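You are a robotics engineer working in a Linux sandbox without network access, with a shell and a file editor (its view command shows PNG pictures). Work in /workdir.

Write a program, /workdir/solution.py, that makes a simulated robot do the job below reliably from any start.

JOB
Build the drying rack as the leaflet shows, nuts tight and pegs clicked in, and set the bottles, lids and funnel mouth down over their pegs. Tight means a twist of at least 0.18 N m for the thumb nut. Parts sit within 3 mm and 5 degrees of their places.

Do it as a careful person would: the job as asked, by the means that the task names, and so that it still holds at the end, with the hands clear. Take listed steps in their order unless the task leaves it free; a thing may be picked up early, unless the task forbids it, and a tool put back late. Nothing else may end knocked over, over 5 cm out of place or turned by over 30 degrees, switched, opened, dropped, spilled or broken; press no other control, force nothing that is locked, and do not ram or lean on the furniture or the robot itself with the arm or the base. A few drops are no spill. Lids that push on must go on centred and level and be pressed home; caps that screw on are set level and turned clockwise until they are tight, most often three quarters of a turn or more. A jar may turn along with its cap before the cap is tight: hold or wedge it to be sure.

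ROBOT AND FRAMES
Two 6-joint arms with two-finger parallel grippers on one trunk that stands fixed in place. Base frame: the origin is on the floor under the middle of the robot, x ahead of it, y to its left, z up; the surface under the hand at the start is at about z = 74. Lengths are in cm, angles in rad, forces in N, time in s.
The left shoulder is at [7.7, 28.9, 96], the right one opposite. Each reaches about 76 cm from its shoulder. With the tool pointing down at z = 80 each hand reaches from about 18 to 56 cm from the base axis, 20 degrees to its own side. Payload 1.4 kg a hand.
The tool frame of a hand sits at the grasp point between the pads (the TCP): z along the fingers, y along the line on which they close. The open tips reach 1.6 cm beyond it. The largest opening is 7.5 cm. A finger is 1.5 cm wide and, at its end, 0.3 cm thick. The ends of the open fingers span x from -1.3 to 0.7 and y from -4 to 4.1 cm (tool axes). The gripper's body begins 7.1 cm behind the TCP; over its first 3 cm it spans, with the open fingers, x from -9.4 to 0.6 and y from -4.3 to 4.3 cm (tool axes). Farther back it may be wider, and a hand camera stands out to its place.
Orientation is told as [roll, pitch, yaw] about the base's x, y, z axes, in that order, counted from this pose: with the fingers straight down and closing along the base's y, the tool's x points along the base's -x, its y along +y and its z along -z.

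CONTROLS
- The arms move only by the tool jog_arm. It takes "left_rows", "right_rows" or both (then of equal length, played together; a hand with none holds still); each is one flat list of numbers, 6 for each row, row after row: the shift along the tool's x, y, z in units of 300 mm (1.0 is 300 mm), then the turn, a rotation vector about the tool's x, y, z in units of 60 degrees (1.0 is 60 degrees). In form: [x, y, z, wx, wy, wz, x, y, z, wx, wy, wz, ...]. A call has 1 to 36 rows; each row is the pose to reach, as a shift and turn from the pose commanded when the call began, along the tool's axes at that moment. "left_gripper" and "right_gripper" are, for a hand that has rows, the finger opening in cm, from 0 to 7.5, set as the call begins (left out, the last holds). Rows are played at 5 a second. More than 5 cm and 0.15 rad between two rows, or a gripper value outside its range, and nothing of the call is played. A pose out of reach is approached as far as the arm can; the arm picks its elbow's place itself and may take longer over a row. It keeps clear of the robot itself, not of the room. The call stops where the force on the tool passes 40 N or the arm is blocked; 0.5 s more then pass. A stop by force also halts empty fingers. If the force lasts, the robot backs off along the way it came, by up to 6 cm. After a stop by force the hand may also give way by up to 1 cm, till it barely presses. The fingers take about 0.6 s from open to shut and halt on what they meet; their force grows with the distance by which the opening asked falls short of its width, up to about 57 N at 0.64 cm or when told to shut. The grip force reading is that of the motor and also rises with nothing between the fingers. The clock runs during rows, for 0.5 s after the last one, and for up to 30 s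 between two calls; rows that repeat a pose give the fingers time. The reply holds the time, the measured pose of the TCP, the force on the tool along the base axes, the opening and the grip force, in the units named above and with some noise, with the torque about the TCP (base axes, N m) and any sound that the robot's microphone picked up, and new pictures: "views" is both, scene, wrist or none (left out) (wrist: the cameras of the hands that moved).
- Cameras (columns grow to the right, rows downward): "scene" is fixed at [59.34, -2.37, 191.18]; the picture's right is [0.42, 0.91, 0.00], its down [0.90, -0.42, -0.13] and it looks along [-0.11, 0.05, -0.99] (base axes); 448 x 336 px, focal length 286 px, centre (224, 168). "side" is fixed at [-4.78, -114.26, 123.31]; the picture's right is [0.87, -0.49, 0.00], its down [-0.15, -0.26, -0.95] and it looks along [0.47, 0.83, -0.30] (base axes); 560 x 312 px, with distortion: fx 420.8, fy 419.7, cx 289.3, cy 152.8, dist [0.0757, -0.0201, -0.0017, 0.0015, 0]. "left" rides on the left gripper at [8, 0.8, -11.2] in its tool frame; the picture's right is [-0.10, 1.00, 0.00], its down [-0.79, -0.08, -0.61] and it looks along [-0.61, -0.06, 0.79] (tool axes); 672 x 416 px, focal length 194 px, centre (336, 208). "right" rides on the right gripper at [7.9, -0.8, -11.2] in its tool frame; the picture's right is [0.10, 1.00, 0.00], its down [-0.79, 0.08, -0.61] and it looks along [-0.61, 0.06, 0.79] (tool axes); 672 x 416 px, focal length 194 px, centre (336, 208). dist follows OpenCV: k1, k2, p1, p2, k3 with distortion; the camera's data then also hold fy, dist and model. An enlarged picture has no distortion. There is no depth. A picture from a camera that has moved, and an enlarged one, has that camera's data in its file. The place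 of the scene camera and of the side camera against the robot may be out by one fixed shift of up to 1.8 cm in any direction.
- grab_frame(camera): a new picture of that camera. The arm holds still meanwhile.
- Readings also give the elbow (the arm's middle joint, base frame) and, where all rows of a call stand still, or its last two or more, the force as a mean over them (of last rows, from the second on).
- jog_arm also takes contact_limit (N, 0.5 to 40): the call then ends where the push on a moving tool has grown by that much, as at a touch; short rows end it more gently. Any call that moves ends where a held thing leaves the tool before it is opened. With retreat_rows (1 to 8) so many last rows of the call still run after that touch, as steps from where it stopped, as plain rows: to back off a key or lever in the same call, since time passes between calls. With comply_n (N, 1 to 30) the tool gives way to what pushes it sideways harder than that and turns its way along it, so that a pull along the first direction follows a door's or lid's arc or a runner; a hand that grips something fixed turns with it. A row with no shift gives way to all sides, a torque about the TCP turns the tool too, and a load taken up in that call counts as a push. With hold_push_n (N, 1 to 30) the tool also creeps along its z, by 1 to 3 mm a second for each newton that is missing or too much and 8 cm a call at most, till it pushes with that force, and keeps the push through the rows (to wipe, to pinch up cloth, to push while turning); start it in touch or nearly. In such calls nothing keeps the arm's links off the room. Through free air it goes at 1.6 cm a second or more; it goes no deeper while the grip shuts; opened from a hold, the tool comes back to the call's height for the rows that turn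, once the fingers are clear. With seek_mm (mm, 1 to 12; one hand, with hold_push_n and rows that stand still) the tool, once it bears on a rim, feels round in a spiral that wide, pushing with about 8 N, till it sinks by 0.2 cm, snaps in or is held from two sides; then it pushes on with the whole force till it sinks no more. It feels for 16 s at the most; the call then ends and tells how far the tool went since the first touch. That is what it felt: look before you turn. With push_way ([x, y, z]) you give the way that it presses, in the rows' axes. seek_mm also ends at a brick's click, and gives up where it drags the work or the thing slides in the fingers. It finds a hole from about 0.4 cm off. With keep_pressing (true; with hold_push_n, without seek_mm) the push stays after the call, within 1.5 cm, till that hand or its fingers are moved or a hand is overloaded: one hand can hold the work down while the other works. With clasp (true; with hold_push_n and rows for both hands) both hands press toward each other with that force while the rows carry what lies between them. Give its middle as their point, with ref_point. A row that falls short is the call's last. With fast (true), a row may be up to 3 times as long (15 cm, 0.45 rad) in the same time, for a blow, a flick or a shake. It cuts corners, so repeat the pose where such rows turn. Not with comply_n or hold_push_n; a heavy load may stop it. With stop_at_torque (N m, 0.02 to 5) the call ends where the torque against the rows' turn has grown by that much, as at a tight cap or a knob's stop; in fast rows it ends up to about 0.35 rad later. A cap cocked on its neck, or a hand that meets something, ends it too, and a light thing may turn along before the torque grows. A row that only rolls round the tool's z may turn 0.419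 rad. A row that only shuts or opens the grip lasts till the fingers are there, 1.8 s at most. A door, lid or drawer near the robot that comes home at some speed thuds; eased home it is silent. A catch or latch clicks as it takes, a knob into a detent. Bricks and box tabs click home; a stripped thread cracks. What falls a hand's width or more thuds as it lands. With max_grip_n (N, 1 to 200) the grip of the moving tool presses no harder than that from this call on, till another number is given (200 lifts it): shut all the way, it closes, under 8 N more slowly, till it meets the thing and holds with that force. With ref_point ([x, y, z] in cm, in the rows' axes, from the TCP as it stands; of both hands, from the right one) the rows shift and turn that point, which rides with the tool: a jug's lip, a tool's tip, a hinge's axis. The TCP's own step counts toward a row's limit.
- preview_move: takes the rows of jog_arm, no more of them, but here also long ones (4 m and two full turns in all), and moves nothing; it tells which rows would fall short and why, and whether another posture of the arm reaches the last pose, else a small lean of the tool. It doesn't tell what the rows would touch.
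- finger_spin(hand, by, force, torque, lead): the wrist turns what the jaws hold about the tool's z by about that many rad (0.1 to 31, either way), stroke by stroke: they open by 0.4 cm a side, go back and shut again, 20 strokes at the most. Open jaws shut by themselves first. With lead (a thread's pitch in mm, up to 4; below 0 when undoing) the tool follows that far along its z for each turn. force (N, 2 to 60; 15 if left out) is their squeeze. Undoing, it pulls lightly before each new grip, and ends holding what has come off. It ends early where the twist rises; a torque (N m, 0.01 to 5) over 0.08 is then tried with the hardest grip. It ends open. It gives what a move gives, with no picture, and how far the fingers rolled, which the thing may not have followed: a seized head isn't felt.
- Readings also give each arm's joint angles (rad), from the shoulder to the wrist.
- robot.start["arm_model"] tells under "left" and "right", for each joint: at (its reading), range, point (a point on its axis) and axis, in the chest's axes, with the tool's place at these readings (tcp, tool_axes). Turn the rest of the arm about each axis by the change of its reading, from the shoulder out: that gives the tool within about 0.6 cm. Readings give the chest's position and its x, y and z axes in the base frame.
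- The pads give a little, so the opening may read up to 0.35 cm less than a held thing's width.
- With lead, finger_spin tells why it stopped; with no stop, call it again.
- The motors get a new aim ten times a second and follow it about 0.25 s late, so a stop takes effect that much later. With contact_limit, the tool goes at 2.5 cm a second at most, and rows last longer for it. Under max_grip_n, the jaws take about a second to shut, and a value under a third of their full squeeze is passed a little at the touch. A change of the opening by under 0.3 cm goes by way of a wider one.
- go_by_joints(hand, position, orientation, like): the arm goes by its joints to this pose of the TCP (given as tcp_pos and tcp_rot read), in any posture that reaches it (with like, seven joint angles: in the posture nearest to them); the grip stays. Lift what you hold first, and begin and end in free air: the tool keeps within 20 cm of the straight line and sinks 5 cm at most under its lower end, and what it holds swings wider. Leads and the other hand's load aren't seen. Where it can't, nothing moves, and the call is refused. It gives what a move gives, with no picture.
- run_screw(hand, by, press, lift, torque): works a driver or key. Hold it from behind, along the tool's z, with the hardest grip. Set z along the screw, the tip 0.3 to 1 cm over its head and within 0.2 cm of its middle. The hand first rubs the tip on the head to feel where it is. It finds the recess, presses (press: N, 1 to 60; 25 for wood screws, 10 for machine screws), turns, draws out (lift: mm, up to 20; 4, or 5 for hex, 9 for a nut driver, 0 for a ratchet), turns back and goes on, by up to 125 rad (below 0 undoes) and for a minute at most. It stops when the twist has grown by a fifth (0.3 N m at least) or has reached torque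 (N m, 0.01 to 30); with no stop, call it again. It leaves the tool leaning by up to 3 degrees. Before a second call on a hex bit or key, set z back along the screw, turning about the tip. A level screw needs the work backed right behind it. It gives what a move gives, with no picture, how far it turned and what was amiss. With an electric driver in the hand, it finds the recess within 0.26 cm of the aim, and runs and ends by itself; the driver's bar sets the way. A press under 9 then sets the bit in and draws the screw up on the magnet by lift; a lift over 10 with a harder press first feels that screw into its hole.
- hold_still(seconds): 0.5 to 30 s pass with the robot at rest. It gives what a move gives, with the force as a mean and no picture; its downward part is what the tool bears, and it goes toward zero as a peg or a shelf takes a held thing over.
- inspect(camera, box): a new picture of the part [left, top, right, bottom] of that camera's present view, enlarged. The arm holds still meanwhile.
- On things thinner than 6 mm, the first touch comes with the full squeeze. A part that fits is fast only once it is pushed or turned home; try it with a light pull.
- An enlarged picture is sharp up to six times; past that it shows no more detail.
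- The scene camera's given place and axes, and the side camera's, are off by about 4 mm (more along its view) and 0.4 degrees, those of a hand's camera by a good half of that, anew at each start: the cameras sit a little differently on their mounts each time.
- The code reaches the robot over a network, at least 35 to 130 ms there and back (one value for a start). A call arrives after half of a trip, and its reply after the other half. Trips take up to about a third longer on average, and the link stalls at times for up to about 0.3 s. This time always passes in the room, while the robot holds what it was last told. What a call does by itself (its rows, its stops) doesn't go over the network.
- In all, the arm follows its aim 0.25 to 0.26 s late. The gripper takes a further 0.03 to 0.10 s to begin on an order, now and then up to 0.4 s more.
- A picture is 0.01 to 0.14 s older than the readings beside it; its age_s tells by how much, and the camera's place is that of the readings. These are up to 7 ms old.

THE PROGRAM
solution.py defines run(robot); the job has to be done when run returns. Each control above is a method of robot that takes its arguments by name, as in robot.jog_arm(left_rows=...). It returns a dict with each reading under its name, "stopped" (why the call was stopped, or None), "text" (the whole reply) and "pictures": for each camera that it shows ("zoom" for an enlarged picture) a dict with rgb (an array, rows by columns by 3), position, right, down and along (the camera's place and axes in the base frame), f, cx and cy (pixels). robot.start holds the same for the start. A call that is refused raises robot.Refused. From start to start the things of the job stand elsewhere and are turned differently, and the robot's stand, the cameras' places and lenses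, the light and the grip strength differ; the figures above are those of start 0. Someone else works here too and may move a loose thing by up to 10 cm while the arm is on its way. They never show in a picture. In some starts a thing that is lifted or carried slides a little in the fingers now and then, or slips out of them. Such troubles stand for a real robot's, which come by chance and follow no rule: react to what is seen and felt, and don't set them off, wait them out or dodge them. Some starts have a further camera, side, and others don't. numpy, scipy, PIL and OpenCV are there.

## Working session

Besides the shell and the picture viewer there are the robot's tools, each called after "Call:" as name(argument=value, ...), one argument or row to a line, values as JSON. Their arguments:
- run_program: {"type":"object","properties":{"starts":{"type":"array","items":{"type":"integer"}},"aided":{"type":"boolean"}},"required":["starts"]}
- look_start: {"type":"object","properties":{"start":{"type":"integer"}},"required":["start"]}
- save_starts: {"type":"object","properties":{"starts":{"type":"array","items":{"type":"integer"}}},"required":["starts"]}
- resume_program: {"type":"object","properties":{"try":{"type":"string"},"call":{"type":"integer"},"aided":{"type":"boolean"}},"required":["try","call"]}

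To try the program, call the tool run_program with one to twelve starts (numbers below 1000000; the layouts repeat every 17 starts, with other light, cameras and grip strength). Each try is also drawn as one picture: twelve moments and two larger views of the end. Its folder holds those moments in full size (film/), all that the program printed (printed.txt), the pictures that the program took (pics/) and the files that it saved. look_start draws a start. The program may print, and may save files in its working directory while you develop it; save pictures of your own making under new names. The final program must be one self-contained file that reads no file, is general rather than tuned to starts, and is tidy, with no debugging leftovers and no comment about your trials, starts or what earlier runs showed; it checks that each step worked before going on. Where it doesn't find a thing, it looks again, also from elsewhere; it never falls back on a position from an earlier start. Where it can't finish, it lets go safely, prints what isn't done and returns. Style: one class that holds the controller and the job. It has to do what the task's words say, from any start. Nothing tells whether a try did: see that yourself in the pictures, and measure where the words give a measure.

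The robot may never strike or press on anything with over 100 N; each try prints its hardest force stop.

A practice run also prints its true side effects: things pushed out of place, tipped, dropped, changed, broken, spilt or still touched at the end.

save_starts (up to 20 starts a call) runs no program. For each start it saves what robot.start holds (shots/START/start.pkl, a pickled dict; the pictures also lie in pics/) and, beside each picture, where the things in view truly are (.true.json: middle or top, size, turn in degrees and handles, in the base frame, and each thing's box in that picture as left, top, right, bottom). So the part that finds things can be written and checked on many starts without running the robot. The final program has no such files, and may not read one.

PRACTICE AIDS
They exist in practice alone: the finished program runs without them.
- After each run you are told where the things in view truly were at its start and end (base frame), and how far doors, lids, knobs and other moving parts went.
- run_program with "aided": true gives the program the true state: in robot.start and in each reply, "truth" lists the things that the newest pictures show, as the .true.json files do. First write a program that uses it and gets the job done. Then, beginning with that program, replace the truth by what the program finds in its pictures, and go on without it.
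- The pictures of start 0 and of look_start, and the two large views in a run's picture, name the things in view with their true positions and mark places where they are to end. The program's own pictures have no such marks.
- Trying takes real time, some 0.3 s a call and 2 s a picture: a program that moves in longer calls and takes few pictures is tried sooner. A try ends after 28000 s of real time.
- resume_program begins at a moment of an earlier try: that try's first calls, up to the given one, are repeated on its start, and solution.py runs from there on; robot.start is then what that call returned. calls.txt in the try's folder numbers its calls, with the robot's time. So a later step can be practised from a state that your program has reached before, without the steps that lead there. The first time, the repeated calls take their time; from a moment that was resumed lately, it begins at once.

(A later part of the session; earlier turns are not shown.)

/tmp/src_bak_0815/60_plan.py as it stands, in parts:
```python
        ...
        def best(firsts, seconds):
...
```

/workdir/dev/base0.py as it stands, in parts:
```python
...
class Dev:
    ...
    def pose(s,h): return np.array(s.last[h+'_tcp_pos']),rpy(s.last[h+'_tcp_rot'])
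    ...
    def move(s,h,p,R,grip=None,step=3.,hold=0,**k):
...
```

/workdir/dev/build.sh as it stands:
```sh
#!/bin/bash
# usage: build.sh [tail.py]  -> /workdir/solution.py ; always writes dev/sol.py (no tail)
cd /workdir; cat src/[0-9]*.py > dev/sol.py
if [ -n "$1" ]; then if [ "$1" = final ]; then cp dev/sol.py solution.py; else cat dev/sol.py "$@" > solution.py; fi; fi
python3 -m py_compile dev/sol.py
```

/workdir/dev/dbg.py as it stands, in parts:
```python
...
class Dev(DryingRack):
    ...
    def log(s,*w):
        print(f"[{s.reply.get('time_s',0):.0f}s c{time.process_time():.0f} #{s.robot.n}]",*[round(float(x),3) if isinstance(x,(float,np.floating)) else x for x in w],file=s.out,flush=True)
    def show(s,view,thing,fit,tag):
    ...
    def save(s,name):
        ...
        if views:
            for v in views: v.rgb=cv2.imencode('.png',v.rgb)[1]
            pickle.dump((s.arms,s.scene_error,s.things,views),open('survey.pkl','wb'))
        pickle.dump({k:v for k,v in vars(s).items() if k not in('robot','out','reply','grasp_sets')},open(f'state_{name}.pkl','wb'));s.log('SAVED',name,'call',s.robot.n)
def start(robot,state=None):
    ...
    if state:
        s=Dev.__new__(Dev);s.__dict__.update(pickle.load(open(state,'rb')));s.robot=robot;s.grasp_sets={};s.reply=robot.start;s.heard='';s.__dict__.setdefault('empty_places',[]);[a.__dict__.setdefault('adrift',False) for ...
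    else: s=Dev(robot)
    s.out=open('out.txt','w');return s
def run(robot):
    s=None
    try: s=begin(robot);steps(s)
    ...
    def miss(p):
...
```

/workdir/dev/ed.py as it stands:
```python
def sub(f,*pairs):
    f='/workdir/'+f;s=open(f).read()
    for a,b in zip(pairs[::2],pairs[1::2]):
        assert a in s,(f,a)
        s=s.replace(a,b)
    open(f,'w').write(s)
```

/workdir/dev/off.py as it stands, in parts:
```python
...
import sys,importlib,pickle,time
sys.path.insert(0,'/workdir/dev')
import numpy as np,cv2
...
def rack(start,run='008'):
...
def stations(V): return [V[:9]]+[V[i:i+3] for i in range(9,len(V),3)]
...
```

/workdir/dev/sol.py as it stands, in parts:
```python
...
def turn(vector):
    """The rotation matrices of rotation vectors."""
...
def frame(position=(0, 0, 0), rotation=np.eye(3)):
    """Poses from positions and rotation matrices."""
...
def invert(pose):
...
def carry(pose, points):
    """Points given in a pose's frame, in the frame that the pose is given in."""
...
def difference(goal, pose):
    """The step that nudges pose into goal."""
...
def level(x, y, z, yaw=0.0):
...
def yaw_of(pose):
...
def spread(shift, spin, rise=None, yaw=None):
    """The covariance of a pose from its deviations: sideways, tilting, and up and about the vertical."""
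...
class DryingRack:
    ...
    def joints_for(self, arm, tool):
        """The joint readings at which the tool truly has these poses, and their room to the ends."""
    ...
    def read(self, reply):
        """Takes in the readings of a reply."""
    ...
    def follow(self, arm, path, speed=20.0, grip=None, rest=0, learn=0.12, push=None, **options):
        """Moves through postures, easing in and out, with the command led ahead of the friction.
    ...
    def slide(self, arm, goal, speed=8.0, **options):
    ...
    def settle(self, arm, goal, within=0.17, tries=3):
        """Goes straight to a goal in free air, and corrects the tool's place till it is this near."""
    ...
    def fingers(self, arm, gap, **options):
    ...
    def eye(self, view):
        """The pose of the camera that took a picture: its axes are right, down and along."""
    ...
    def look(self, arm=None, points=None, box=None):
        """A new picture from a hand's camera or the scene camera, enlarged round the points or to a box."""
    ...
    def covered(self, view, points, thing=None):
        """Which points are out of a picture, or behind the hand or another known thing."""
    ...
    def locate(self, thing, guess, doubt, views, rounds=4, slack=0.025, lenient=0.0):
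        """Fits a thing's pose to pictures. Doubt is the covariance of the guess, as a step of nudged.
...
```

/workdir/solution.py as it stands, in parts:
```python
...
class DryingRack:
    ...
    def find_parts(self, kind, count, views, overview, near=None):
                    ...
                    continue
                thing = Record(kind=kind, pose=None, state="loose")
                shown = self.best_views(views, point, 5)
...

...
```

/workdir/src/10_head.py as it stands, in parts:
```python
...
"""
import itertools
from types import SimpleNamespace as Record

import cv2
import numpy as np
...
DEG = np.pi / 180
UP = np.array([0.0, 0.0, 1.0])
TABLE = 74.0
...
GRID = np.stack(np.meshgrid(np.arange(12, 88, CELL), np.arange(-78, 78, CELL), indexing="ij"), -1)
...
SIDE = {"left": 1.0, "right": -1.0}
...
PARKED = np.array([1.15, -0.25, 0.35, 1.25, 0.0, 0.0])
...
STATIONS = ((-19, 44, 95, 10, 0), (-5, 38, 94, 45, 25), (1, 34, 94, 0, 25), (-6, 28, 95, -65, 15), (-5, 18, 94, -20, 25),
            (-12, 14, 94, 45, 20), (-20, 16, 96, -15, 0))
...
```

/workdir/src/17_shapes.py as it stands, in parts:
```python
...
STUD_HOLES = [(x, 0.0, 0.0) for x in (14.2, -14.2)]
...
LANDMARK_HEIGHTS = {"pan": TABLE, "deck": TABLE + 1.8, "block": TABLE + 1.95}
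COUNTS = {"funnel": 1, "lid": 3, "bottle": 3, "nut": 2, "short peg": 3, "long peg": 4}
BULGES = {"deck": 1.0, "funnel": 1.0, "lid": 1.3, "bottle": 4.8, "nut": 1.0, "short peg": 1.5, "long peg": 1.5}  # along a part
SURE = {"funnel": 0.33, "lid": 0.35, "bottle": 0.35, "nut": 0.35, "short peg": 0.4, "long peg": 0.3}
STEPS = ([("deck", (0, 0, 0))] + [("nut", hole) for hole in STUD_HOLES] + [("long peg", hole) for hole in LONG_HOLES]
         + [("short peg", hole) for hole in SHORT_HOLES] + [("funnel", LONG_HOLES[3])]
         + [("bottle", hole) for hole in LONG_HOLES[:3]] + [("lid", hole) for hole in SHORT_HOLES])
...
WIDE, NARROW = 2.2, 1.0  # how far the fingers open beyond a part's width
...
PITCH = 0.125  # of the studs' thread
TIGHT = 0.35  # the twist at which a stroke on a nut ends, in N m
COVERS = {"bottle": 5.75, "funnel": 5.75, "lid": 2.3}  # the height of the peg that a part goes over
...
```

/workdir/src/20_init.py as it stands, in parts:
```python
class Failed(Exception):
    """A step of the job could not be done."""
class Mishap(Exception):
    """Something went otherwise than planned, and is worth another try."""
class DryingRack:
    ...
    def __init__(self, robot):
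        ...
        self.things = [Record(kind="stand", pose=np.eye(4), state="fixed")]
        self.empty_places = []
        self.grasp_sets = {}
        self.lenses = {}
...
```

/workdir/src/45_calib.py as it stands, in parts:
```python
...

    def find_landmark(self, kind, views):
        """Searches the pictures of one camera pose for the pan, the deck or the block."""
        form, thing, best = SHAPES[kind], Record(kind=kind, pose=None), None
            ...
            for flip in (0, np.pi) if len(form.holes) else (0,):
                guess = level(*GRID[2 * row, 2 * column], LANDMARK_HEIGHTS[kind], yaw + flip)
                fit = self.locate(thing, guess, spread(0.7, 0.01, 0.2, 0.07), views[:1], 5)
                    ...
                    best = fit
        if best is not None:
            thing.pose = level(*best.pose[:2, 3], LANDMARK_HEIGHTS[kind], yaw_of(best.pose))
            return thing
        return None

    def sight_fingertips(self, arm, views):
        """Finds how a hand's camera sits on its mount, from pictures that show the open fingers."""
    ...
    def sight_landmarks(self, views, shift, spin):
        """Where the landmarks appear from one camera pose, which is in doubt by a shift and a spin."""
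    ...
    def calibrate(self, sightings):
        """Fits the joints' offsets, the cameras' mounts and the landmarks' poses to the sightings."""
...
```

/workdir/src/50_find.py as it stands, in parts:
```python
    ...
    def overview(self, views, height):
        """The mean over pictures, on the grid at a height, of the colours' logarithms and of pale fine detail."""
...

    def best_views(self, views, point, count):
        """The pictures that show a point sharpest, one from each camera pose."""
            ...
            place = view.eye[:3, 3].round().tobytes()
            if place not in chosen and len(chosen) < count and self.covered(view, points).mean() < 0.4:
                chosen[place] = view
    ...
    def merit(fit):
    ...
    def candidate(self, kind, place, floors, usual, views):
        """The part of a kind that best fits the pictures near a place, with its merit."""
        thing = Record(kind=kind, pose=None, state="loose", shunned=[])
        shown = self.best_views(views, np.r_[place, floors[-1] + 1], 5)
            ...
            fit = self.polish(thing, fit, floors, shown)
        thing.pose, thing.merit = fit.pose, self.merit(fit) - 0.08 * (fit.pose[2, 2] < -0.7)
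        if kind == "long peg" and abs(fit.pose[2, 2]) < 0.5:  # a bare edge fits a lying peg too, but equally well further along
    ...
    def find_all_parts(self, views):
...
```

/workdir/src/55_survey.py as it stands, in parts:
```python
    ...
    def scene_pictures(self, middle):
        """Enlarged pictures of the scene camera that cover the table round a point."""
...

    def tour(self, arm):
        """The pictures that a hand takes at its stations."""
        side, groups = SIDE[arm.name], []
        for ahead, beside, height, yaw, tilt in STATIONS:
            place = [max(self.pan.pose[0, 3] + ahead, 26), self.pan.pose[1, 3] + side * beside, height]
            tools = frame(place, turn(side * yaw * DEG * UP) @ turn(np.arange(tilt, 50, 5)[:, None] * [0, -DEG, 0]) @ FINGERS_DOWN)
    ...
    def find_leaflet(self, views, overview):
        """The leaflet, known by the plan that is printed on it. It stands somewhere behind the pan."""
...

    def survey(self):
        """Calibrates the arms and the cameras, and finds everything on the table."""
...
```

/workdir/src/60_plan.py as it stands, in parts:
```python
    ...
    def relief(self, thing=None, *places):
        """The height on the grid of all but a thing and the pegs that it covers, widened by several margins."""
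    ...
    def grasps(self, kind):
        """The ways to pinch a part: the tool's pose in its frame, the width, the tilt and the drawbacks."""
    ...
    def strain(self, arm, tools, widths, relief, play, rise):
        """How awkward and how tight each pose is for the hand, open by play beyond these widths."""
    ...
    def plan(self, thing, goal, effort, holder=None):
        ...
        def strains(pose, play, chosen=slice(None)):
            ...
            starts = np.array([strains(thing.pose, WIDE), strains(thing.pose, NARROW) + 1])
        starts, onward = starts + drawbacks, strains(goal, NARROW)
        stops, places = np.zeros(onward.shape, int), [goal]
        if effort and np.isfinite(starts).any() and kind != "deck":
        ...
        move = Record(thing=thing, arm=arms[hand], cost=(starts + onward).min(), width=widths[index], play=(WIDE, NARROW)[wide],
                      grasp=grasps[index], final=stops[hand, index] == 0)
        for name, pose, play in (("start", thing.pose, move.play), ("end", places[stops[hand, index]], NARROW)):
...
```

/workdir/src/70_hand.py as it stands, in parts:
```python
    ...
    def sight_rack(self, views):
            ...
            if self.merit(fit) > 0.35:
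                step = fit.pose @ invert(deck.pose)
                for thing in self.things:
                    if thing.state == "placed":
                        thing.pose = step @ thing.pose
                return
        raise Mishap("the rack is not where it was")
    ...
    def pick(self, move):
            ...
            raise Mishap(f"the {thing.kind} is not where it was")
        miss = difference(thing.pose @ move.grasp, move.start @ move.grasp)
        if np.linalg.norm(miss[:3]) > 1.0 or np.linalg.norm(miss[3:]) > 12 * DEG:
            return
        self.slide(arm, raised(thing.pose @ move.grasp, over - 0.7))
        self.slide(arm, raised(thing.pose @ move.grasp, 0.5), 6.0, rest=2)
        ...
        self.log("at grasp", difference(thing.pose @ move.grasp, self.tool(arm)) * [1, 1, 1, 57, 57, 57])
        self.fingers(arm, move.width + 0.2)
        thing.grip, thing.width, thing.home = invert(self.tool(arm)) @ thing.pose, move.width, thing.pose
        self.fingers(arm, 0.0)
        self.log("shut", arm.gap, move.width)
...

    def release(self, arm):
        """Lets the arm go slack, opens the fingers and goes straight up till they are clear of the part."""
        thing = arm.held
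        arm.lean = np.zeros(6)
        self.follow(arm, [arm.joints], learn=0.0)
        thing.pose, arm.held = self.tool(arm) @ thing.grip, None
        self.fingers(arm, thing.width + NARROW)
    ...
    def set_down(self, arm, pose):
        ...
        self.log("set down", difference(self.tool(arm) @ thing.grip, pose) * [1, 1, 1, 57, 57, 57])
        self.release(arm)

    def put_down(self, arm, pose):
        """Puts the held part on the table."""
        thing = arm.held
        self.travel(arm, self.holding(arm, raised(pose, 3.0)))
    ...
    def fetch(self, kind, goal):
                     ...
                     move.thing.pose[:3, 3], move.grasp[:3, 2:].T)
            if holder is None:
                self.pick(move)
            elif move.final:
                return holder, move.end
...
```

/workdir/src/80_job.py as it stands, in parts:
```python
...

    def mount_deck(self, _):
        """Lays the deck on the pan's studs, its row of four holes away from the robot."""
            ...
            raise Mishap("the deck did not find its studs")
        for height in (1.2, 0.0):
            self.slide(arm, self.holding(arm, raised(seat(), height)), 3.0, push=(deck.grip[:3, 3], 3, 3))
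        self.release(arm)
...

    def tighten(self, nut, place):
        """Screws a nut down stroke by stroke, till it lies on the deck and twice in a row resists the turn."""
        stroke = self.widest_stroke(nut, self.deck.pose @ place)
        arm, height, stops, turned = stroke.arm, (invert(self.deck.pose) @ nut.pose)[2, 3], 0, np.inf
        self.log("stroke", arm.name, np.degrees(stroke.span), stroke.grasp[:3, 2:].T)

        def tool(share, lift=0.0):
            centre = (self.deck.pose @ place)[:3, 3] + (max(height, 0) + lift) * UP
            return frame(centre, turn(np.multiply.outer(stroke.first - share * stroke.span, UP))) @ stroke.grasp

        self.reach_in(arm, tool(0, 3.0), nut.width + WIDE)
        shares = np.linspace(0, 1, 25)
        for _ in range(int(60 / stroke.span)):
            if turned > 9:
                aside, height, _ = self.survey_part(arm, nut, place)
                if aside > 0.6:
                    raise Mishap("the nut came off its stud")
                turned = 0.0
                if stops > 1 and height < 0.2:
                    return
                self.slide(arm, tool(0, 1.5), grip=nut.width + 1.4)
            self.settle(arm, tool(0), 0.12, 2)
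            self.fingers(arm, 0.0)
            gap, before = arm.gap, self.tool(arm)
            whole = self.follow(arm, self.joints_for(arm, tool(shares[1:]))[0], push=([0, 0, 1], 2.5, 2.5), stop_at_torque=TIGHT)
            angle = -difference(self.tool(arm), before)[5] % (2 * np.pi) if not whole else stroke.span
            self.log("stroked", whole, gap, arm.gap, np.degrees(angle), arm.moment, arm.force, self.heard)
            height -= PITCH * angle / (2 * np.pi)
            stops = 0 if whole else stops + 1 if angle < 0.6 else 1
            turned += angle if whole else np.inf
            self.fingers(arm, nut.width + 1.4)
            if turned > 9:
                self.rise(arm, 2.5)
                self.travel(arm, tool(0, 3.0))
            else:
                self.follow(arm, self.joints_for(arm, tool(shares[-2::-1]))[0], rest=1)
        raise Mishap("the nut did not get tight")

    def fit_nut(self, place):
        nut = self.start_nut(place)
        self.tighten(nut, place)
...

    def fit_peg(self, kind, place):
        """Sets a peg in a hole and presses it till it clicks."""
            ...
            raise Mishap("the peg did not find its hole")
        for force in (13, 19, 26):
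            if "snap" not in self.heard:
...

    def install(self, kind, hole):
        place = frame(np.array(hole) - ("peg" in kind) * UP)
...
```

View /tmp/m.png

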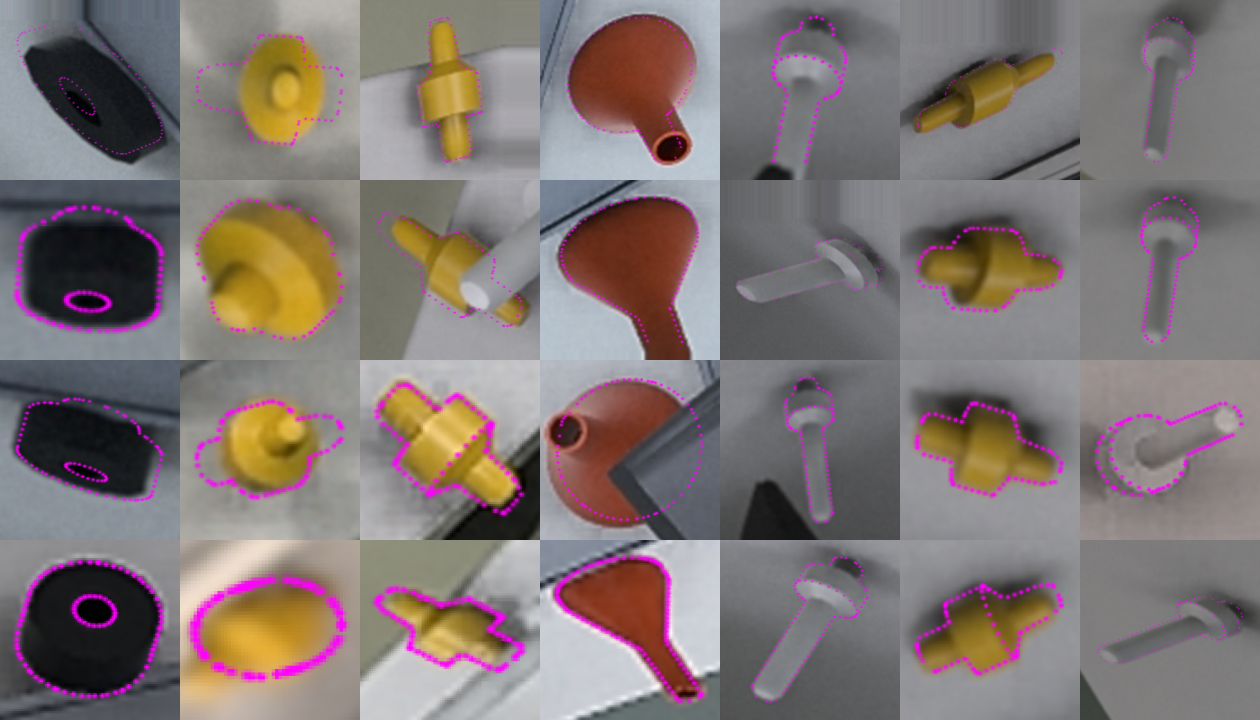

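```bash
cd /workdir; python3 - <<'EOF'
import sys; sys.path.insert(0,'/workdir/dev')
from ed import sub
f='/workdir/src/80_job.py';s=open(f).read()
a=s.index('    def tighten(');b=s.index('    def fit_peg(');c=s.index('    def install(')
s=s[:a]+'''    def tighten(self, nut, place):
        """Screws a nut down stroke by stroke, till it resists the turn with well over the twist that is asked for."""
        stroke = self.widest_stroke(nut, self.deck.pose @ place)
        arm, unseen = stroke.arm, np.inf
        self.log("stroke", arm.name, np.degrees(stroke.span), stroke.grasp[:3, 2:].T)

        def tools(angles, lift=0.0):
            centre = (self.deck.pose @ place)[:3, 3] + (max(NUT_REST - PITCH * nut.turned / (2 * np.pi), 0) + lift) * UP
            return frame(centre, turn(np.multiply.outer(stroke.first - angles, UP))) @ stroke.grasp

        def twist(angles, **options):
            return self.follow(arm, self.joints_for(arm, tools(angles))[0], push=([0, 0, 1], 2.0, 2.0), **options)

        angles = np.linspace(0, stroke.span, 25)
        while nut.turned < 75:
            if unseen > 9:
                self.reach_in(arm, tools(0.0, 3.0), nut.width + 1.6)
                self.sight_rack([self.look(arm), self.close_up(arm, nut, 4.0)])
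                self.slide(arm, tools(0.0, 1.0))
                unseen = 0.0
            self.settle(arm, tools(0.0), 0.12, 2)
            self.fingers(arm, 0.0)
            if abs(arm.gap - nut.width) > 0.5:
                nut.state = "loose"
                raise Mishap("the nut is not on its stud")
            whole, angle = twist(angles[1:], stop_at_torque=0.35), stroke.span
            if not whole:
                angle = (0.3 - difference(self.tool(arm), tools(0.0))[5]) % (2 * np.pi) - 0.3
                for further in np.arange(1, 5) * 6 * DEG:
                    twist(np.array([angle + further]), rest=2)
                    self.log("twist", np.degrees([angle, further]), arm.moment)
                    if not 0.2 < arm.moment[2] < TIGHT:
                        break
            tight = not whole and arm.moment[2] >= TIGHT
            nut.turned, unseen = nut.turned + max(angle, 0.5), unseen + (angle if whole else np.inf)
            self.log("stroked", whole, arm.gap, np.degrees(nut.turned), arm.moment, arm.force)
            self.relax(arm)
            self.fingers(arm, nut.width + 1.6)
            if unseen > 9:
                self.rise(arm, 3.0)
            else:
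                self.follow(arm, self.joints_for(arm, tools(angles[-2::-1]))[0], rest=1)
            if tight:
                return
        raise Failed("a nut does not get tight")

    def fit_nut(self, place):
        nut = next((thing for thing in self.things if thing.state == "started"), None) or self.start_nut(place)
        self.tighten(nut, place)
        nut.pose = self.deck.pose @ place
        return nut

'''+s[b:c]+'''    def install(self, step):
        """Does one step of the leaflet."""
        kind, hole = STEPS[step]
        place = frame(np.array(hole) - ("peg" in kind) * UP)
        if kind == "deck":
            thing = self.mount_deck()
        elif kind == "nut":
            thing = self.fit_nut(place)
        elif kind in COVERS:
            thing = self.fit_cover(kind, place)
        else:
            thing = self.fit_peg(kind, place)
        thing.state, self.done[step], self.shunned = "placed", thing, []

    def open_steps(self):
        return [step for step in range(len(STEPS)) if step not in self.done or self.done[step].state != "placed"]

    def clear_hands(self):
        """Puts back what a hand still holds, and takes both hands away from the table."""
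        for arm in self.arms.values():
            if arm.held is not None and not self.grips(arm):
                arm.held = None
            thing = arm.held
            if thing is not None:
                thing.returns = getattr(thing, "returns", 0) + 1
                if thing.returns > 2 or np.linalg.norm((self.tool(arm) @ thing.grip - thing.home)[:3, 3]) < 1.2:
                    self.release(arm)
                else:
                    self.rise(arm, 3.0)
                    self.put_down(arm, thing.home)
            elif self.tool(arm)[2, 3] < TABLE + 14:
                self.fingers(arm, arm.gap + NARROW)
                self.rise(arm, 4.0)
        for arm in self.arms.values():
            self.park(arm)

    def work(self):
        """Does the job. After a mishap it clears its hands, looks everything over and goes on from there."""
        mishaps, unsure = Counter(), False
        try:
            while True:
                step = min(self.open_steps(), default=None)
                try:
                    if unsure:
                        self.clear_hands()
                        self.take_stock()
                        unsure = False
                    elif self.deck is None:
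                        self.survey()
                    elif step is not None:
                        self.log("STEP", step, STEPS[step][0])
                        self.install(step)
                        self.save(str(step))
                    else:
                        break
                except Mishap as mishap:
                    self.log("MISHAP", mishap)
                    mishaps[step], unsure = mishaps[step] + 1, True
                    self.shunned += self.tried[-1:]
                    if mishaps[step] > 7:
                        raise Failed(mishap) from mishap
        except (Failed, self.robot.Refused) as error:
            print(f"Stopped: {error}. Not done:", ", ".join(STEPS[step][0] for step in self.open_steps()))
        for _ in range(4):
            with suppress(Mishap, self.robot.Refused):
                self.clear_hands()
                break

'''
open(f,'w').write(s)
sub('src/80_job.py','def mount_deck(self, _):','def mount_deck(self):',
'''        self.release(arm)
        aside, above, lean = self.survey_part(arm, nut, place)
        if aside > 0.3 or above > 0.98:
            raise Mishap("the nut does not sit on its stud")
        return nut''','''        nut.home = self.deck.pose @ place
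        self.release(arm)
        if self.survey_part(arm, nut, place)[0] > 0.35:
            raise Mishap("the nut does not sit on its stud")
        nut.state, nut.turned = "started", 0.0
        return nut''',
'''        for force in (13, 19, 26):''','''        peg.home = self.deck.pose @ place
        for force in (13, 19, 26):''',
'''        for height in (1.2, 0.0):
''','''        deck.home = seat()
        for height in (1.2, 0.0):
''')
sub('src/10_head.py','import itertools\n','import itertools\nfrom collections import Counter\nfrom contextlib import suppress\n')
sub('src/17_shapes.py','TIGHT = 0.35  # the twist at which a stroke on a nut ends, in N m','NUT_REST = 0.7  # how far above the deck a nut rests before it is turned\nTIGHT = 0.42  # the twist in N m that a nut must resist; up to 0.15 of it is the arm\'s own friction')
sub('src/20_init.py','''        self.empty_places = []
''','''        self.pan = self.deck = None
        self.done, self.rounds = {}, 0
        self.empty_places, self.tried, self.shunned = [], [], []
''')
sub('src/70_hand.py','''        miss = difference(thing.pose @ move.grasp, move.start @ move.grasp)
        if np.linalg.norm(miss[:3]) > 1.0 or np.linalg.norm(miss[3:]) > 12 * DEG:
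            return
''','''        relief = self.relief(thing, thing.pose)
        planned, found = self.strain(arm, np.array([move.start, thing.pose]) @ move.grasp, np.full(2, move.width), relief, move.play, 3.5)
        if found > planned + 0.7 or np.linalg.norm((thing.pose - move.start)[:3, 3]) > 1.2:
            return
''','''        self.fingers(arm, move.width + 0.2)
''','''        if np.linalg.norm((thing.pose @ move.grasp - self.tool(arm))[:3, 3]) > 0.45:
            raise Mishap(f"the hand is kept off the {thing.kind}")
        self.fingers(arm, move.width + 0.2)
''','''        thing.grip, thing.width, thing.home = invert(self.tool(arm)) @ thing.pose, move.width, thing.pose
''','''        thing.grip, thing.width = invert(self.tool(arm)) @ thing.pose, move.width
        thing.home, thing.returns = thing.pose, 0
''','''    def release(self, arm):
        """Lets the arm go slack, opens the fingers and goes straight up till they are clear of the part."""
        thing = arm.held
        arm.lean = np.zeros(6)
        self.follow(arm, [arm.joints], learn=0.0)
''','''    def relax(self, arm):
        """Takes the push off the hand where it is."""
        arm.lean = np.zeros(6)
        self.follow(arm, [arm.joints], learn=0.0)

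    def release(self, arm):
        """Opens the fingers and goes straight up till they are clear of the part."""
        thing = arm.held
        self.relax(arm)
''','''            if holder is None:
                self.pick(move)''','''            if holder is None:
                self.tried.append(move)
                self.pick(move)''','''                    if thing.state == "placed":''','''                    if thing.state in ("started", "placed"):''')
sub('src/80_job.py','thing.returns = getattr(thing, "returns", 0) + 1','thing.returns += 1')
sub('src/60_plan.py','''        starts, onward = starts + drawbacks, strains(goal, NARROW)
''','''        for failed in self.shunned:
            starts[:, list(SIDE).index(failed.arm.name)] += 0.8 * (np.abs(tilts - failed.tilt) < 10 * DEG)
        starts, onward = starts + drawbacks, strains(goal, NARROW)
''','''grasp=grasps[index], final''','''grasp=grasps[index], tilt=tilts[index], final''')
sub('src/50_find.py','state="loose", shunned=[])','state="loose")','self.merit(fit) - 0.08 * (fit.pose[2, 2] < -0.7)','self.merit(fit) - 0.04 * (not usual) - 0.04 * (fit.pose[2, 2] < -0.7)')
sub('src/45_calib.py','''    def find_landmark(self, kind, views):
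        """Searches the pictures of one camera pose for the pan, the deck or the block."""''','''    def find_landmark(self, kind, views, height):
        """Searches the pictures of one camera pose for the pan, the deck or the block. Gives its pose or None."""''',
'level(*GRID[2 * row, 2 * column], LANDMARK_HEIGHTS[kind], yaw + flip)','level(*GRID[2 * row, 2 * column], height, yaw + flip)',
'''        if best is not None:
            thing.pose = level(*best.pose[:2, 3], LANDMARK_HEIGHTS[kind], yaw_of(best.pose))
            return thing
        return None
''','''        return best and level(*best.pose[:2, 3], height, yaw_of(best.pose))
''')
f='/workdir/src/55_survey.py';s=open(f).read()
s=s[:s.index('    def survey(')]+'''    def look_round(self):
        """Pictures of the whole table, in groups by the camera's pose."""
        groups = [[self.look()] + self.scene_pictures(self.pan.pose[:3, 3])]
        for arm in self.arms.values():
            groups += self.tour(arm)
        self.rounds += 1
        return groups

    def search(self, kind, groups, height):
        """The pose of the pan, the deck or the block in the first group of pictures that shows it, or None."""
        return next((pose for pose in (self.find_landmark(kind, group, height) for group in groups) if pose is not None), None)

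    def survey(self):
        """Calibrates the arms and the cameras, and finds everything on the table."""
        for arm in self.arms.values():
            self.follow(arm, [PARKED * [SIDE[arm.name], 1, 1, 1, 1, 1]], grip=0.3)
        self.things = self.things[:1]
        starts = [[self.look()]] + [[self.lenses[name]] for name in SIDE]
        self.pan = Record(kind="pan", state="placed", pose=self.search("pan", starts, TABLE))
        if self.pan.pose is None:
            raise Mishap("the pan was not found")
        self.things.append(self.pan)
        groups = self.look_round()
        views = sum(groups, [])
        for arm in self.arms.values():
            self.sight_fingertips(arm, [view for view in views if view.arm is arm])
        for view in views:
            view.eye = self.eye(view)
        deck, block = (Record(kind=kind, state="loose", pose=self.search(kind, groups, LANDMARK_HEIGHTS[kind])) for kind in TRAYS)
        if deck.pose is None:
            raise Mishap("the deck was not found")
        self.things += [thing for thing in (deck, block) if thing.pose is not None]
        for shift, spin in ((1.0, 2.5 * DEG), (0.3, 0.4 * DEG)):
            sightings = [one for group in groups for one in self.sight_landmarks(
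                group[:1] if shift == 1 and group[0].arm else group, *((shift, spin) if group[0].arm else (0.3, 0.003)))]
            misses = self.calibrate(sightings)
            self.log("calibrated", len(sightings), np.sqrt((misses ** 2).mean()), [np.degrees(arm.offsets) for arm in self.arms.values()])
            for view in views:
                view.eye = self.eye(view)
        self.things += [Record(kind="tray", state="fixed", pose=level(*carry(thing.pose, TRAYS[thing.kind])[:2], TABLE, yaw_of(thing.pose)))
                        for thing in self.things if thing.kind in TRAYS]
        self.things += [Record(kind="stud", state="placed", pose=self.pan.pose @ frame(hole)) for hole in STUD_HOLES]
        self.find_leaflet(views, self.overview([view for group in groups for view in group[1:]], TABLE + 1.3))
        self.views = views
        self.find_all_parts(views)
        self.deck = deck
        self.save("survey")

    def move_rack(self, step):
        for thing in self.things:
            if thing.state in ("started", "placed"):
                thing.pose = step @ thing.pose

    def find_again(self, thing, groups):
        """The pose of the pan, the deck or the block, where it was or elsewhere."""
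        views = [view for group in groups for view in (group[:1] if group[0].arm else group[1:])]
        fit = self.locate(thing, thing.pose, spread(0.5, 0.002, 0.05, 0.02), views, 5, 0.07)
        self.log("again", thing.kind, self.merit(fit), difference(fit.pose, thing.pose))
        if self.merit(fit) > 0.25:
            return fit.pose
        things, self.things = self.things, [other for other in self.things if other.state == "fixed"]
        pose, self.things = self.search(thing.kind, groups, thing.pose[2, 3]), things
        if pose is None and thing.kind != "block":
            raise Mishap(f"the {thing.kind} was not found")
        return thing.pose if pose is None else pose @ level(0, 0, 0, np.pi * (thing.kind == "pan" and pose[0, 1] * thing.pose[0, 1] < 0))

    def take_stock(self):
        """Looks the table over again, and finds anew all that is not fast on the rack."""
        if self.deck is None:
            return
        groups = self.look_round()
        views = sum(groups, [])
        self.things = [thing for thing in self.things if thing.kind not in COUNTS or thing.state != "loose"]
        base = self.deck if self.deck.state == "placed" else self.pan
        self.move_rack(self.find_again(base, groups) @ invert(base.pose))
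        for thing in self.things:
            if thing.state == "loose":
                thing.pose = self.find_again(thing, groups)
            elif thing.kind in COVERS:
                fit = self.locate(thing, thing.pose, spread(0.2, 0.03), self.best_views(views, thing.pose[:3, 3] + 1.5 * UP, 5, thing), 4, 0.07)
                self.log("still there", thing.kind, self.merit(fit), fit.points)
                thing.state = "loose" if fit.points > 100 and self.merit(fit) < 0.5 * SURE[thing.kind] else "placed"
        self.things = [thing for thing in self.things if thing.kind not in COUNTS or thing.state != "loose"]
        self.views = views
        self.find_all_parts(views)
        self.save(f"stock{self.rounds}")

'''
open(f,'w').write(s)
sub('src/55_survey.py','''        """The pictures that a hand takes at its stations."""
        side, groups = SIDE[arm.name], []
        for ahead, beside, height, yaw, tilt in STATIONS:
''','''        """The pictures that a hand takes at its stations, which differ a little from round to round."""
        side, groups = SIDE[arm.name], []
        for ahead, beside, height, yaw, tilt in np.array(STATIONS) + (0, 1, -1)[self.rounds % 3] * np.array([2, 4, 0, 25, 0]):
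''')
sub('src/70_hand.py','''                step = fit.pose @ invert(deck.pose)
                for thing in self.things:
                    if thing.state in ("started", "placed"):
                        thing.pose = step @ thing.pose
''','''                self.move_rack(fit.pose @ invert(deck.pose))
''')
sub('src/50_find.py','def best_views(self, views, point, count):','def best_views(self, views, point, count, thing=None):','self.covered(view, points).mean()','self.covered(view, points, thing).mean()')
sub('src/17_shapes.py','COUNTS = {','TRAYS = {"deck": (0, 4.8, 0), "block": (-2.7, 0, 0)}  # the middle of the tray that each lies on, in its frame\nCOUNTS = {')
sub('dev/dbg.py',"open('survey.pkl','wb')","open(name+'.pkl','wb')","s.__dict__.setdefault('empty_places',[]);","[s.__dict__.setdefault(k,v) for k,v in dict(empty_places=[],tried=[],shunned=[],done={},rounds=1).items()];",
 "def run(robot):\n    s=None","def steps(s): s.work()\ndef run(robot):\n    s=None",
 "print(f\"[{s.reply.get('time_s',0):.0f}s c{time.process_time():.0f} #{s.robot.n}]\",*[round(float(x),3) if isinstance(x,(float,np.floating)) else x for x in w],file=s.out,flush=True)",
 "print(f\"[{s.reply.get('time_s',0):.0f}s #{s.robot.n}]\",*[round(float(x),3) if isinstance(x,(float,np.floating)) else ' '.join(str(x).split()) for x in w],file=s.out,flush=True)")
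EOF
cat > dev/t_a.py <<'EOF'
def steps(s):
    s.done={1:Record(state='placed'),2:Record(state='placed')}   # nuts skipped in this test
    s.work()
EOF
dev/build.sh dev/dbg.py dev/t_a.py; grep -n "self.lenses\[name\]" src/*.py
```

```text
src/20_init.py:27:            self.lenses[name] = self.keep(robot.start["pictures"][name], arm)
src/20_init.py:28:            arm.lens_place = carry(invert(self.forward(name, arm.joints)), self.lenses[name].told[:3, 3])
src/40_vision.py:25:        lens = self.lenses[name]
src/55_survey.py:59:        starts = [[self.look()]] + [[self.lenses[name]] for name in SIDE]
```

```bash
cd /workdir; python3 - <<'EOF'
import sys; sys.path.insert(0,'/workdir/dev')
from ed import sub
sub('src/55_survey.py','''        starts = [[self.look()]] + [[self.lenses[name]] for name in SIDE]
        self.pan = Record(kind="pan", state="placed", pose=self.search("pan", starts, TABLE))
        if self.pan.pose is None:
            raise Mishap("the pan was not found")
        self.things.append(self.pan)
        groups = self.look_round()
''','''        pose = self.search("pan", [[self.look()]], TABLE)
        if pose is None:
            pose = self.search("pan", self.look_round(np.array([45, 0, TABLE])), TABLE)
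        if pose is None:
            raise Mishap("the pan was not found")
        self.pan = Record(kind="pan", state="placed", pose=pose)
        self.things.append(self.pan)
        groups = self.look_round(pose[:3, 3])
''','''    def look_round(self):
        """Pictures of the whole table, in groups by the camera's pose."""
        groups = [[self.look()] + self.scene_pictures(self.pan.pose[:3, 3])]''','''    def look_round(self, middle):
        """Pictures of the table round a point, in groups by the camera's pose."""
        groups = [[self.look()] + self.scene_pictures(middle)]''','self.tour(arm)','self.tour(arm, middle)','def tour(self, arm):','def tour(self, arm, middle):',
'place = [max(self.pan.pose[0, 3] + ahead, 26), self.pan.pose[1, 3] + side * beside, height]','place = [max(middle[0] + ahead, 26), middle[1] + side * beside, height]',
'groups = self.look_round()','groups = self.look_round(self.pan.pose[:3, 3])')
EOF
dev/build.sh dev/dbg.py; cat > dev/brief.sh <<'EOF'
#!/bin/bash
# brief.sh run  -> one line per step with mishaps/stops
cd /workdir/runs; for d in $1*; do echo "== $d $(tail -1 $d/out.txt | cut -c1-60) steps: $(grep -c 'SAVED [0-9]' $d/out.txt)"; awk '/\] STEP/{st=$4" "$5" "$6} /MISHAP|Error|Traceback/{print "   "st": "$0} /STOP/&&!/torque grew/{print "   "st": "$0}' $d/out.txt | cut -c1-${2:-190} | head -${3:-14}; cat $d/printed.txt | head -3; done
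EOF
chmod +x dev/brief.sh
```

```text
(no output)
```

Call:
run_program(
  starts=[0,13,5],
)

```text
start 0: the program ran to its end; ended at 1712 s after 1103 calls; force stops 0; side effects: none; picture: runs/034_start0/film.png
truly, at the start (base frame, cm): drip pan middle [53.6, 7.0, 76.0], turned -90.0 degrees; peg deck middle [51.1, 35.2, 76.2], turned 0.0 degrees; wide-mouth bottle middle [40.3, -18.1, 76.7], turned 90.0 degrees; deep lid middle [41.7, 45.6, 75.9], turned -12.0 degrees; wide-mouth bottle middle [40.3, -25.7, 76.7], turned 90.0 degrees; deep lid middle [47.2, 56.4, 75.3], turned 109.0 degrees; wide-mouth bottle middle [40.3, -33.3, 76.7], turned 90.0 degrees; deep lid middle [63.2, 45.0, 75.9], turned 2.0 degrees; small funnel middle [64.9, 57.3, 77.3], turned 70.0 degrees; thumb nut middle [65.9, 13.3, 74.8], turned -26.0 degrees; thumb nut middle [70.0, -29.5, 74.8], turned -70.0 degrees; long peg middle [74.1, -37.0, 77.4], turned 161.0 degrees; long peg middle [49.2, -42.4, 77.4], turned 78.0 degrees; long peg middle [35.2, -12.8, 77.4], turned 13.0 degrees; long peg middle [64.1, -41.5, 77.4], turned -141.0 degrees; short peg middle [34.5, 6.1, 75.6], turned 90.0 degrees
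truly, at the end (base frame, cm): drip pan middle [53.3, 7.0, 76.0], turned -90.0 degrees; peg deck middle [53.3, 7.1, 77.2], turned -90.0 degrees; wide-mouth bottle middle [40.3, -18.1, 76.7], turned 90.0 degrees; deep lid middle [41.7, 45.6, 75.9], turned -12.0 degrees; wide-mouth bottle middle [40.3, -25.7, 76.7], turned 90.0 degrees; deep lid middle [47.2, 56.4, 75.3], turned 109.0 degrees; wide-mouth bottle middle [40.3, -33.3, 76.7], turned 90.0 degrees; deep lid middle [63.2, 45.0, 75.9], turned 2.0 degrees; small funnel middle [64.9, 57.3, 77.3], turned 70.0 degrees; thumb nut middle [53.4, -7.2, 77.6], turned -95.0 degrees; thumb nut middle [53.3, 21.2, 77.6], turned -105.0 degrees; long peg middle [56.4, -2.2, 79.1], turned 176.0 degrees; long peg middle [56.4, 4.0, 79.1], turned 129.0 degrees; long peg middle [56.3, 16.4, 79.1], turned 54.0 degrees; long peg middle [56.4, 10.2, 79.1], turned -68.0 degrees; short peg middle [49.4, 14.1, 77.3], turned 79.0 degrees
Stopped: no short peg was found within reach. Not done: short peg, funnel, bottle, bottle, bottle, lid, lid, lid

start 13: the program ran to its end; ended at 1991 s after 1286 calls; force stops 0; side effects: none; picture: runs/034_start13/film.png
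truly, at the start (base frame, cm): drip pan middle [43.6, -3.0, 76.0], turned -90.0 degrees; peg deck middle [41.2, 24.7, 76.2], turned -2.0 degrees; wide-mouth bottle middle [30.3, -28.1, 76.7], turned 90.0 degrees; deep lid middle [43.0, 35.7, 75.9], turned -16.0 degrees; wide-mouth bottle middle [30.3, -35.7, 76.7], turned 90.0 degrees; deep lid middle [61.4, 49.0, 75.3], turned -71.0 degrees; wide-mouth bottle middle [30.3, -43.3, 76.7], turned 90.0 degrees; deep lid middle [29.5, 6.0, 75.3], turned 129.0 degrees; small funnel middle [55.1, 36.2, 77.9], turned -95.0 degrees; thumb nut middle [51.6, -45.8, 75.4], turned 138.0 degrees; thumb nut middle [56.6, -17.0, 74.8], turned -91.0 degrees; long peg middle [57.6, -33.4, 78.0], turned 42.0 degrees; long peg middle [22.1, -12.4, 77.4], turned -97.0 degrees; long peg middle [20.3, -38.3, 77.4], turned 174.0 degrees; long peg middle [40.2, -52.8, 77.4], turned -103.0 degrees; short peg middle [51.0, -35.0, 76.2], turned -97.0 degrees
truly, at the end (base frame, cm): drip pan middle [43.5, -3.1, 76.0], turned -89.0 degrees; peg deck middle [43.4, -3.0, 77.2], turned -89.0 degrees; wide-mouth bottle middle [30.3, -28.1, 76.7], turned 90.0 degrees; deep lid middle [43.0, 35.7, 75.9], turned -16.0 degrees; wide-mouth bottle middle [30.3, -35.7, 76.7], turned 90.0 degrees; deep lid middle [61.4, 49.0, 75.3], turned -71.0 degrees; wide-mouth bottle middle [30.3, -43.3, 76.7], turned 90.0 degrees; deep lid middle [29.5, 6.0, 75.3], turned 129.0 degrees; small funnel middle [46.9, -12.6, 80.1], turned -149.0 degrees; thumb nut middle [43.3, 11.1, 77.6], turned 139.0 degrees; thumb nut middle [43.7, -17.3, 77.6], turned -71.0 degrees; long peg middle [46.4, 6.4, 79.1], turned 84.0 degrees; long peg middle [46.5, 0.2, 79.1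], turned -48.0 degrees; long peg middle [46.7, -12.4, 79.2], turned -42.0 degrees; long peg middle [46.5, -6.0, 79.1], turned -39.0 degrees; short peg middle [39.5, 4.0, 77.4], turned -45.0 degrees
Stopped: no funnel was found within reach. Not done: funnel, bottle, bottle, bottle, lid, lid, lid

start 5: the program ran to its end; ended at 2194 s after 1457 calls; force stops 0; side effects: none; picture: runs/034_start5/film.png
truly, at the start (base frame, cm): drip pan middle [38.6, 2.0, 76.0], turned -90.0 degrees; peg deck middle [36.1, 30.2, 76.2], turned 0.0 degrees; wide-mouth bottle middle [25.3, -23.1, 76.7], turned 90.0 degrees; deep lid middle [20.9, 43.0, 75.9], turned 48.0 degrees; wide-mouth bottle middle [25.3, -30.7, 76.7], turned 90.0 degrees; deep lid middle [57.3, 28.6, 75.3], turned 11.0 degrees; wide-mouth bottle middle [25.3, -38.3, 76.7], turned 90.0 degrees; deep lid middle [40.0, 41.1, 75.9], turned -54.0 degrees; small funnel middle [52.8, 51.5, 77.3], turned -166.0 degrees; thumb nut middle [34.2, -47.1, 74.8], turned -4.0 degrees; thumb nut middle [51.7, -21.4, 75.4], turned -140.0 degrees; long peg middle [41.7, -48.2, 77.4], turned 9.0 degrees; long peg middle [46.5, -33.4, 78.0], turned -41.0 degrees; long peg middle [19.7, -47.5, 77.4], turned -19.0 degrees; long peg middle [48.6, -26.0, 78.0], turned 133.0 degrees; short peg middle [33.2, -36.7, 76.2], turned 76.0 degrees
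truly, at the end (base frame, cm): drip pan middle [38.4, 2.0, 76.0], turned -90.0 degrees; peg deck middle [38.3, 2.0, 77.2], turned -90.0 degrees; wide-mouth bottle middle [25.3, -23.1, 76.7], turned 90.0 degrees; deep lid middle [20.9, 43.0, 75.9], turned 48.0 degrees; wide-mouth bottle middle [25.3, -30.7, 76.7], turned 90.0 degrees; deep lid middle [57.3, 28.6, 75.3], turned 11.0 degrees; wide-mouth bottle middle [25.3, -38.3, 76.7], turned 90.0 degrees; deep lid middle [40.0, 41.1, 75.9], turned -54.0 degrees; small funnel middle [41.6, -7.5, 80.1], turned 120.0 degrees; thumb nut middle [38.3, -12.2, 77.6], turned 41.0 degrees; thumb nut middle [38.4, 16.2, 77.6], turned -143.0 degrees; long peg middle [41.4, 11.3, 79.1], turned 86.0 degrees; long peg middle [41.4, 5.1, 79.1], turned -7.0 degrees; long peg middle [41.4, -7.4, 79.2], turned 112.0 degrees; long peg middle [41.4, -1.1, 79.1], turned 137.0 degrees; short peg middle [34.5, 9.0, 77.3], turned 85.0 degrees
Stopped: the deck was not found. Not done: funnel, bottle, bottle, bottle, lid, lid, lid
```

```bash
cd /workdir; dev/brief.sh 034 150 8; grep -h "twist" runs/034_start*/out.txt | cut -c1-90 | head -30; awk '/STEP 10/{f=1} f' runs/034_start13/out.txt | head -32 | cut -c1-170
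```

```text
== 034_start0 [1712s #1103] END steps: 9
   2 nut : [509s #280] MISHAP the nut is not where it was put
   9 short peg: [1155s #631] MISHAP no short peg was found within reach
   9 short peg: [1227s #701] MISHAP no short peg was found within reach
   9 short peg: [1305s #768] MISHAP no short peg was found within reach
   9 short peg: [1385s #835] MISHAP no short peg was found within reach
   9 short peg: [1466s #902] MISHAP no short peg was found within reach
   9 short peg: [1545s #969] MISHAP no short peg was found within reach
   9 short peg: [1626s #1036] MISHAP no short peg was found within reach
Stopped: no short peg was found within reach. Not done: short peg, funnel, bottle, bottle, bottle, lid, lid, lid
== 034_start13 [1991s #1286] END steps: 10
   2 nut : [397s #220] MISHAP the nut is not where it was
   3 long peg: [828s #456] STOP None | ["left hand out of reach, approached as far as the arm can: row 5 (row 5: the arm would meet the robot's body; 
   3 long peg: [828s #456] MISHAP a pose was out of reach
   3 long peg: [944s #535] MISHAP the hand is kept off the long peg
   10 funnel : [1403s #810] MISHAP the funnel does not sit right
   10 funnel : [1472s #882] MISHAP no funnel was found within reach
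   10 funnel : [1548s #949] MISHAP the deck was not found
   10 funnel : [1639s #1018] MISHAP the deck was not found
Stopped: no funnel was found within reach. Not done: funnel, bottle, bottle, bottle, lid, lid, lid
== 034_start5 [2194s #1457] END steps: 10
   9 short peg: [1013s #559] MISHAP the hand is kept off the short peg
   9 short peg: [1121s #643] MISHAP the rack is not where it was
   9 short peg: [1230s #727] MISHAP the hand is kept off the short peg
   9 short peg: [1342s #813] MISHAP the rack is not where it was
   10 funnel : [1513s #926] MISHAP the fingers missed the funnel
   10 funnel : [1601s #998] MISHAP the funnel is not where it was
   10 funnel : [1705s #1077] MISHAP the fingers missed the funnel
   10 funnel : [1816s #1157] MISHAP the fingers missed the funnel
Stopped: the deck was not found. Not done: funnel, bottle, bottle, bottle, lid, lid, lid
[429s #230] twist [84.63 6. ] [0.16 0.07 0.39]
[431s #231] twist [84.63 12. ] [0.13 0.07 0.43]
[864s #479] twist [14.31 6. ] [0.01 0.49 0.44]
[385s #212] twist [107.53 6. ] [0.18 0.06 0.44]
[574s #333] twist [30.95 6. ] [0.04 0.16 0.07]
[635s #364] twist [17.26 6. ] [0.09 0.14 0.07]
[745s #415] twist [5.34 6. ] [0.04 0.25 0.08]
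[807s #445] twist [55.25 6. ] [0.09 0.12 0.4 ]
[809s #446] twist [55.25 12. ] [0.08 0.03 0.56]
[232s #144] twist [47.07 6. ] [-0.06 0.07 0.11]
[271s #165] twist [25.3 6. ] [0.03 0.08 0.11]
[332s #195] twist [19.57 6. ] [-0.02 0.14 0.07]
[371s #216] twist [20. 6.] [ 0.33 -0.3 0.09]
[436s #245] twist [214.67 6. ] [ 0.06 -0.09 0.48]
[525s #293] twist [64.96 6. ] [-0.01 -0.01 0.07]
[568s #314] twist [77.3 6. ] [0.12 0.27 0.05]
[610s #336] twist [62.87 6. ] [-0.09 0.11 0.05]
[672s #367] twist [5.27 6. ] [0.02 0.08 0.07]
[760s #408] twist [43.04 6. ] [0.09 0.33 0.4 ]
[762s #409] twist [43.04 12. ] [-0.05 0.03 0.5 ]
[1362s #782] STEP 10 funnel
[1362s #782] move funnel left 0.8 final [55.3 36.05 74.71] [[ 0.61 0. -0.79] [-0.32 0. 5.59]]
[1362s #782] travel right 2 2.0 [-66. -14. 20. 72. -0. 0.]
[1370s #784] travel left 1 2.0 [ 6. 30. 13. 7. 4. -3.]
[1374s #786] (90) examine funnel score 0.42 97 moved [-0.52 -0.02 0.55 -2.02 -0.57 -6.95]
[1378s #789] (91) examine funnel score 0.41 96 moved [-0. -0.03 -0.19 -0.07 0.03 -6.96]
[1379s #790] at grasp [ 0.03 -0.07 -0.13 -0.11 0.02 -0.04]
[1381s #792] shut 1.48 1.14
[1384s #794] (92) gauge funnel score 0.55 87 moved [ 0.03 0.13 0.01 -0.25 0.46 0.22]
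[1384s #794] move funnel left 0.1 final [54.63 36.14 78.48] [[ 0.62 0.01 -0.78] [-0.34 -0.07 5.73]]
[1384s #794] travel left 8 2.0 [-47. 46. -29. 31. 2. -5.]
[1390s #798] (93) gauge funnel score 0.63 87 moved [ 0.01 0.01 -0.01 0.36 0.02 -0.12]
[1390s #798] (94) rack deck score 0.61 48 moved [-0.27 -0.05 -0.07 0.26 0.15 0. ]
[1390s #798] miss 6.95 [-0.13 -0.24 -0.01 -0.43 -0.07 -0.03]
[1394s #801] (95) gauge funnel score 0.52 87 moved [-0.07 0.08 0.07 -0. 0.13 0.56]
[1394s #801] (96) rack deck score 0.69 39 moved [-0.05 -0.08 -0.02 0.05 0.05 0.09]
[1394s #801] miss 1.2 [ 0.3 -0.33 0.16 -0.51 -0.7 0.03]
[1399s #805] set down [-0.16 0.19 0.36 0.41 0.42 0.14]
[1403s #810] (97) rack deck score 0.61 46 moved [ 0.03 0.03 0.08 -0.01 -0.19 -0.04]
[1403s #810] (98) check funnel score 0.44 98 moved [ 0.03 -0.05 0.22 0.12 -2. -0.26]
[1403s #810] sits funnel [-0.29 -0. 0.73] [-0.31 -1.43]
[1403s #810] MISHAP the funnel does not sit right
[1407s #812] travel left 1 2.0 [ 66. -14. 20. 72. -0. -0.]
[1438s #850] travel left 1 2.0 [ 66. -14. 20. 72. -0. -0.]
[1445s #853] unsteady [ 0.22 -0.04 0.03]
[1468s #881] travel right 1 2.0 [-66. -14. 20. 72. -0. -0.]
[1472s #882] again deck 0.256 [ 0.13 -0.14 -0.09 0. -0. 0. ]
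[1472s #882] again block 0.546 [-0.02 -0. 0.06 -0. 0. -0. ]
[1472s #882] funnel True [34.5 6.25] [35.23 6.49 74.04] [ 0.01 -0. 1. ] 5 351 0.02 0.02
[1472s #882] funnel True [ 33.25 -40. ] [ 33.14 -39.87 73.79] [-0. -0. 1.] 5 419 0.01 0.01
[1472s #882] funnel True [ 32.5 -32.25] [ 32.1 -32.05 73.94] [-0. -0. 1.] 5 399 0.02 0.02
[1472s #882] funnel True [ 52.75 -78. ] [ 52.89 -77.97 74. ] [0. 0. 1.] 5 441 0.01 0.01
```

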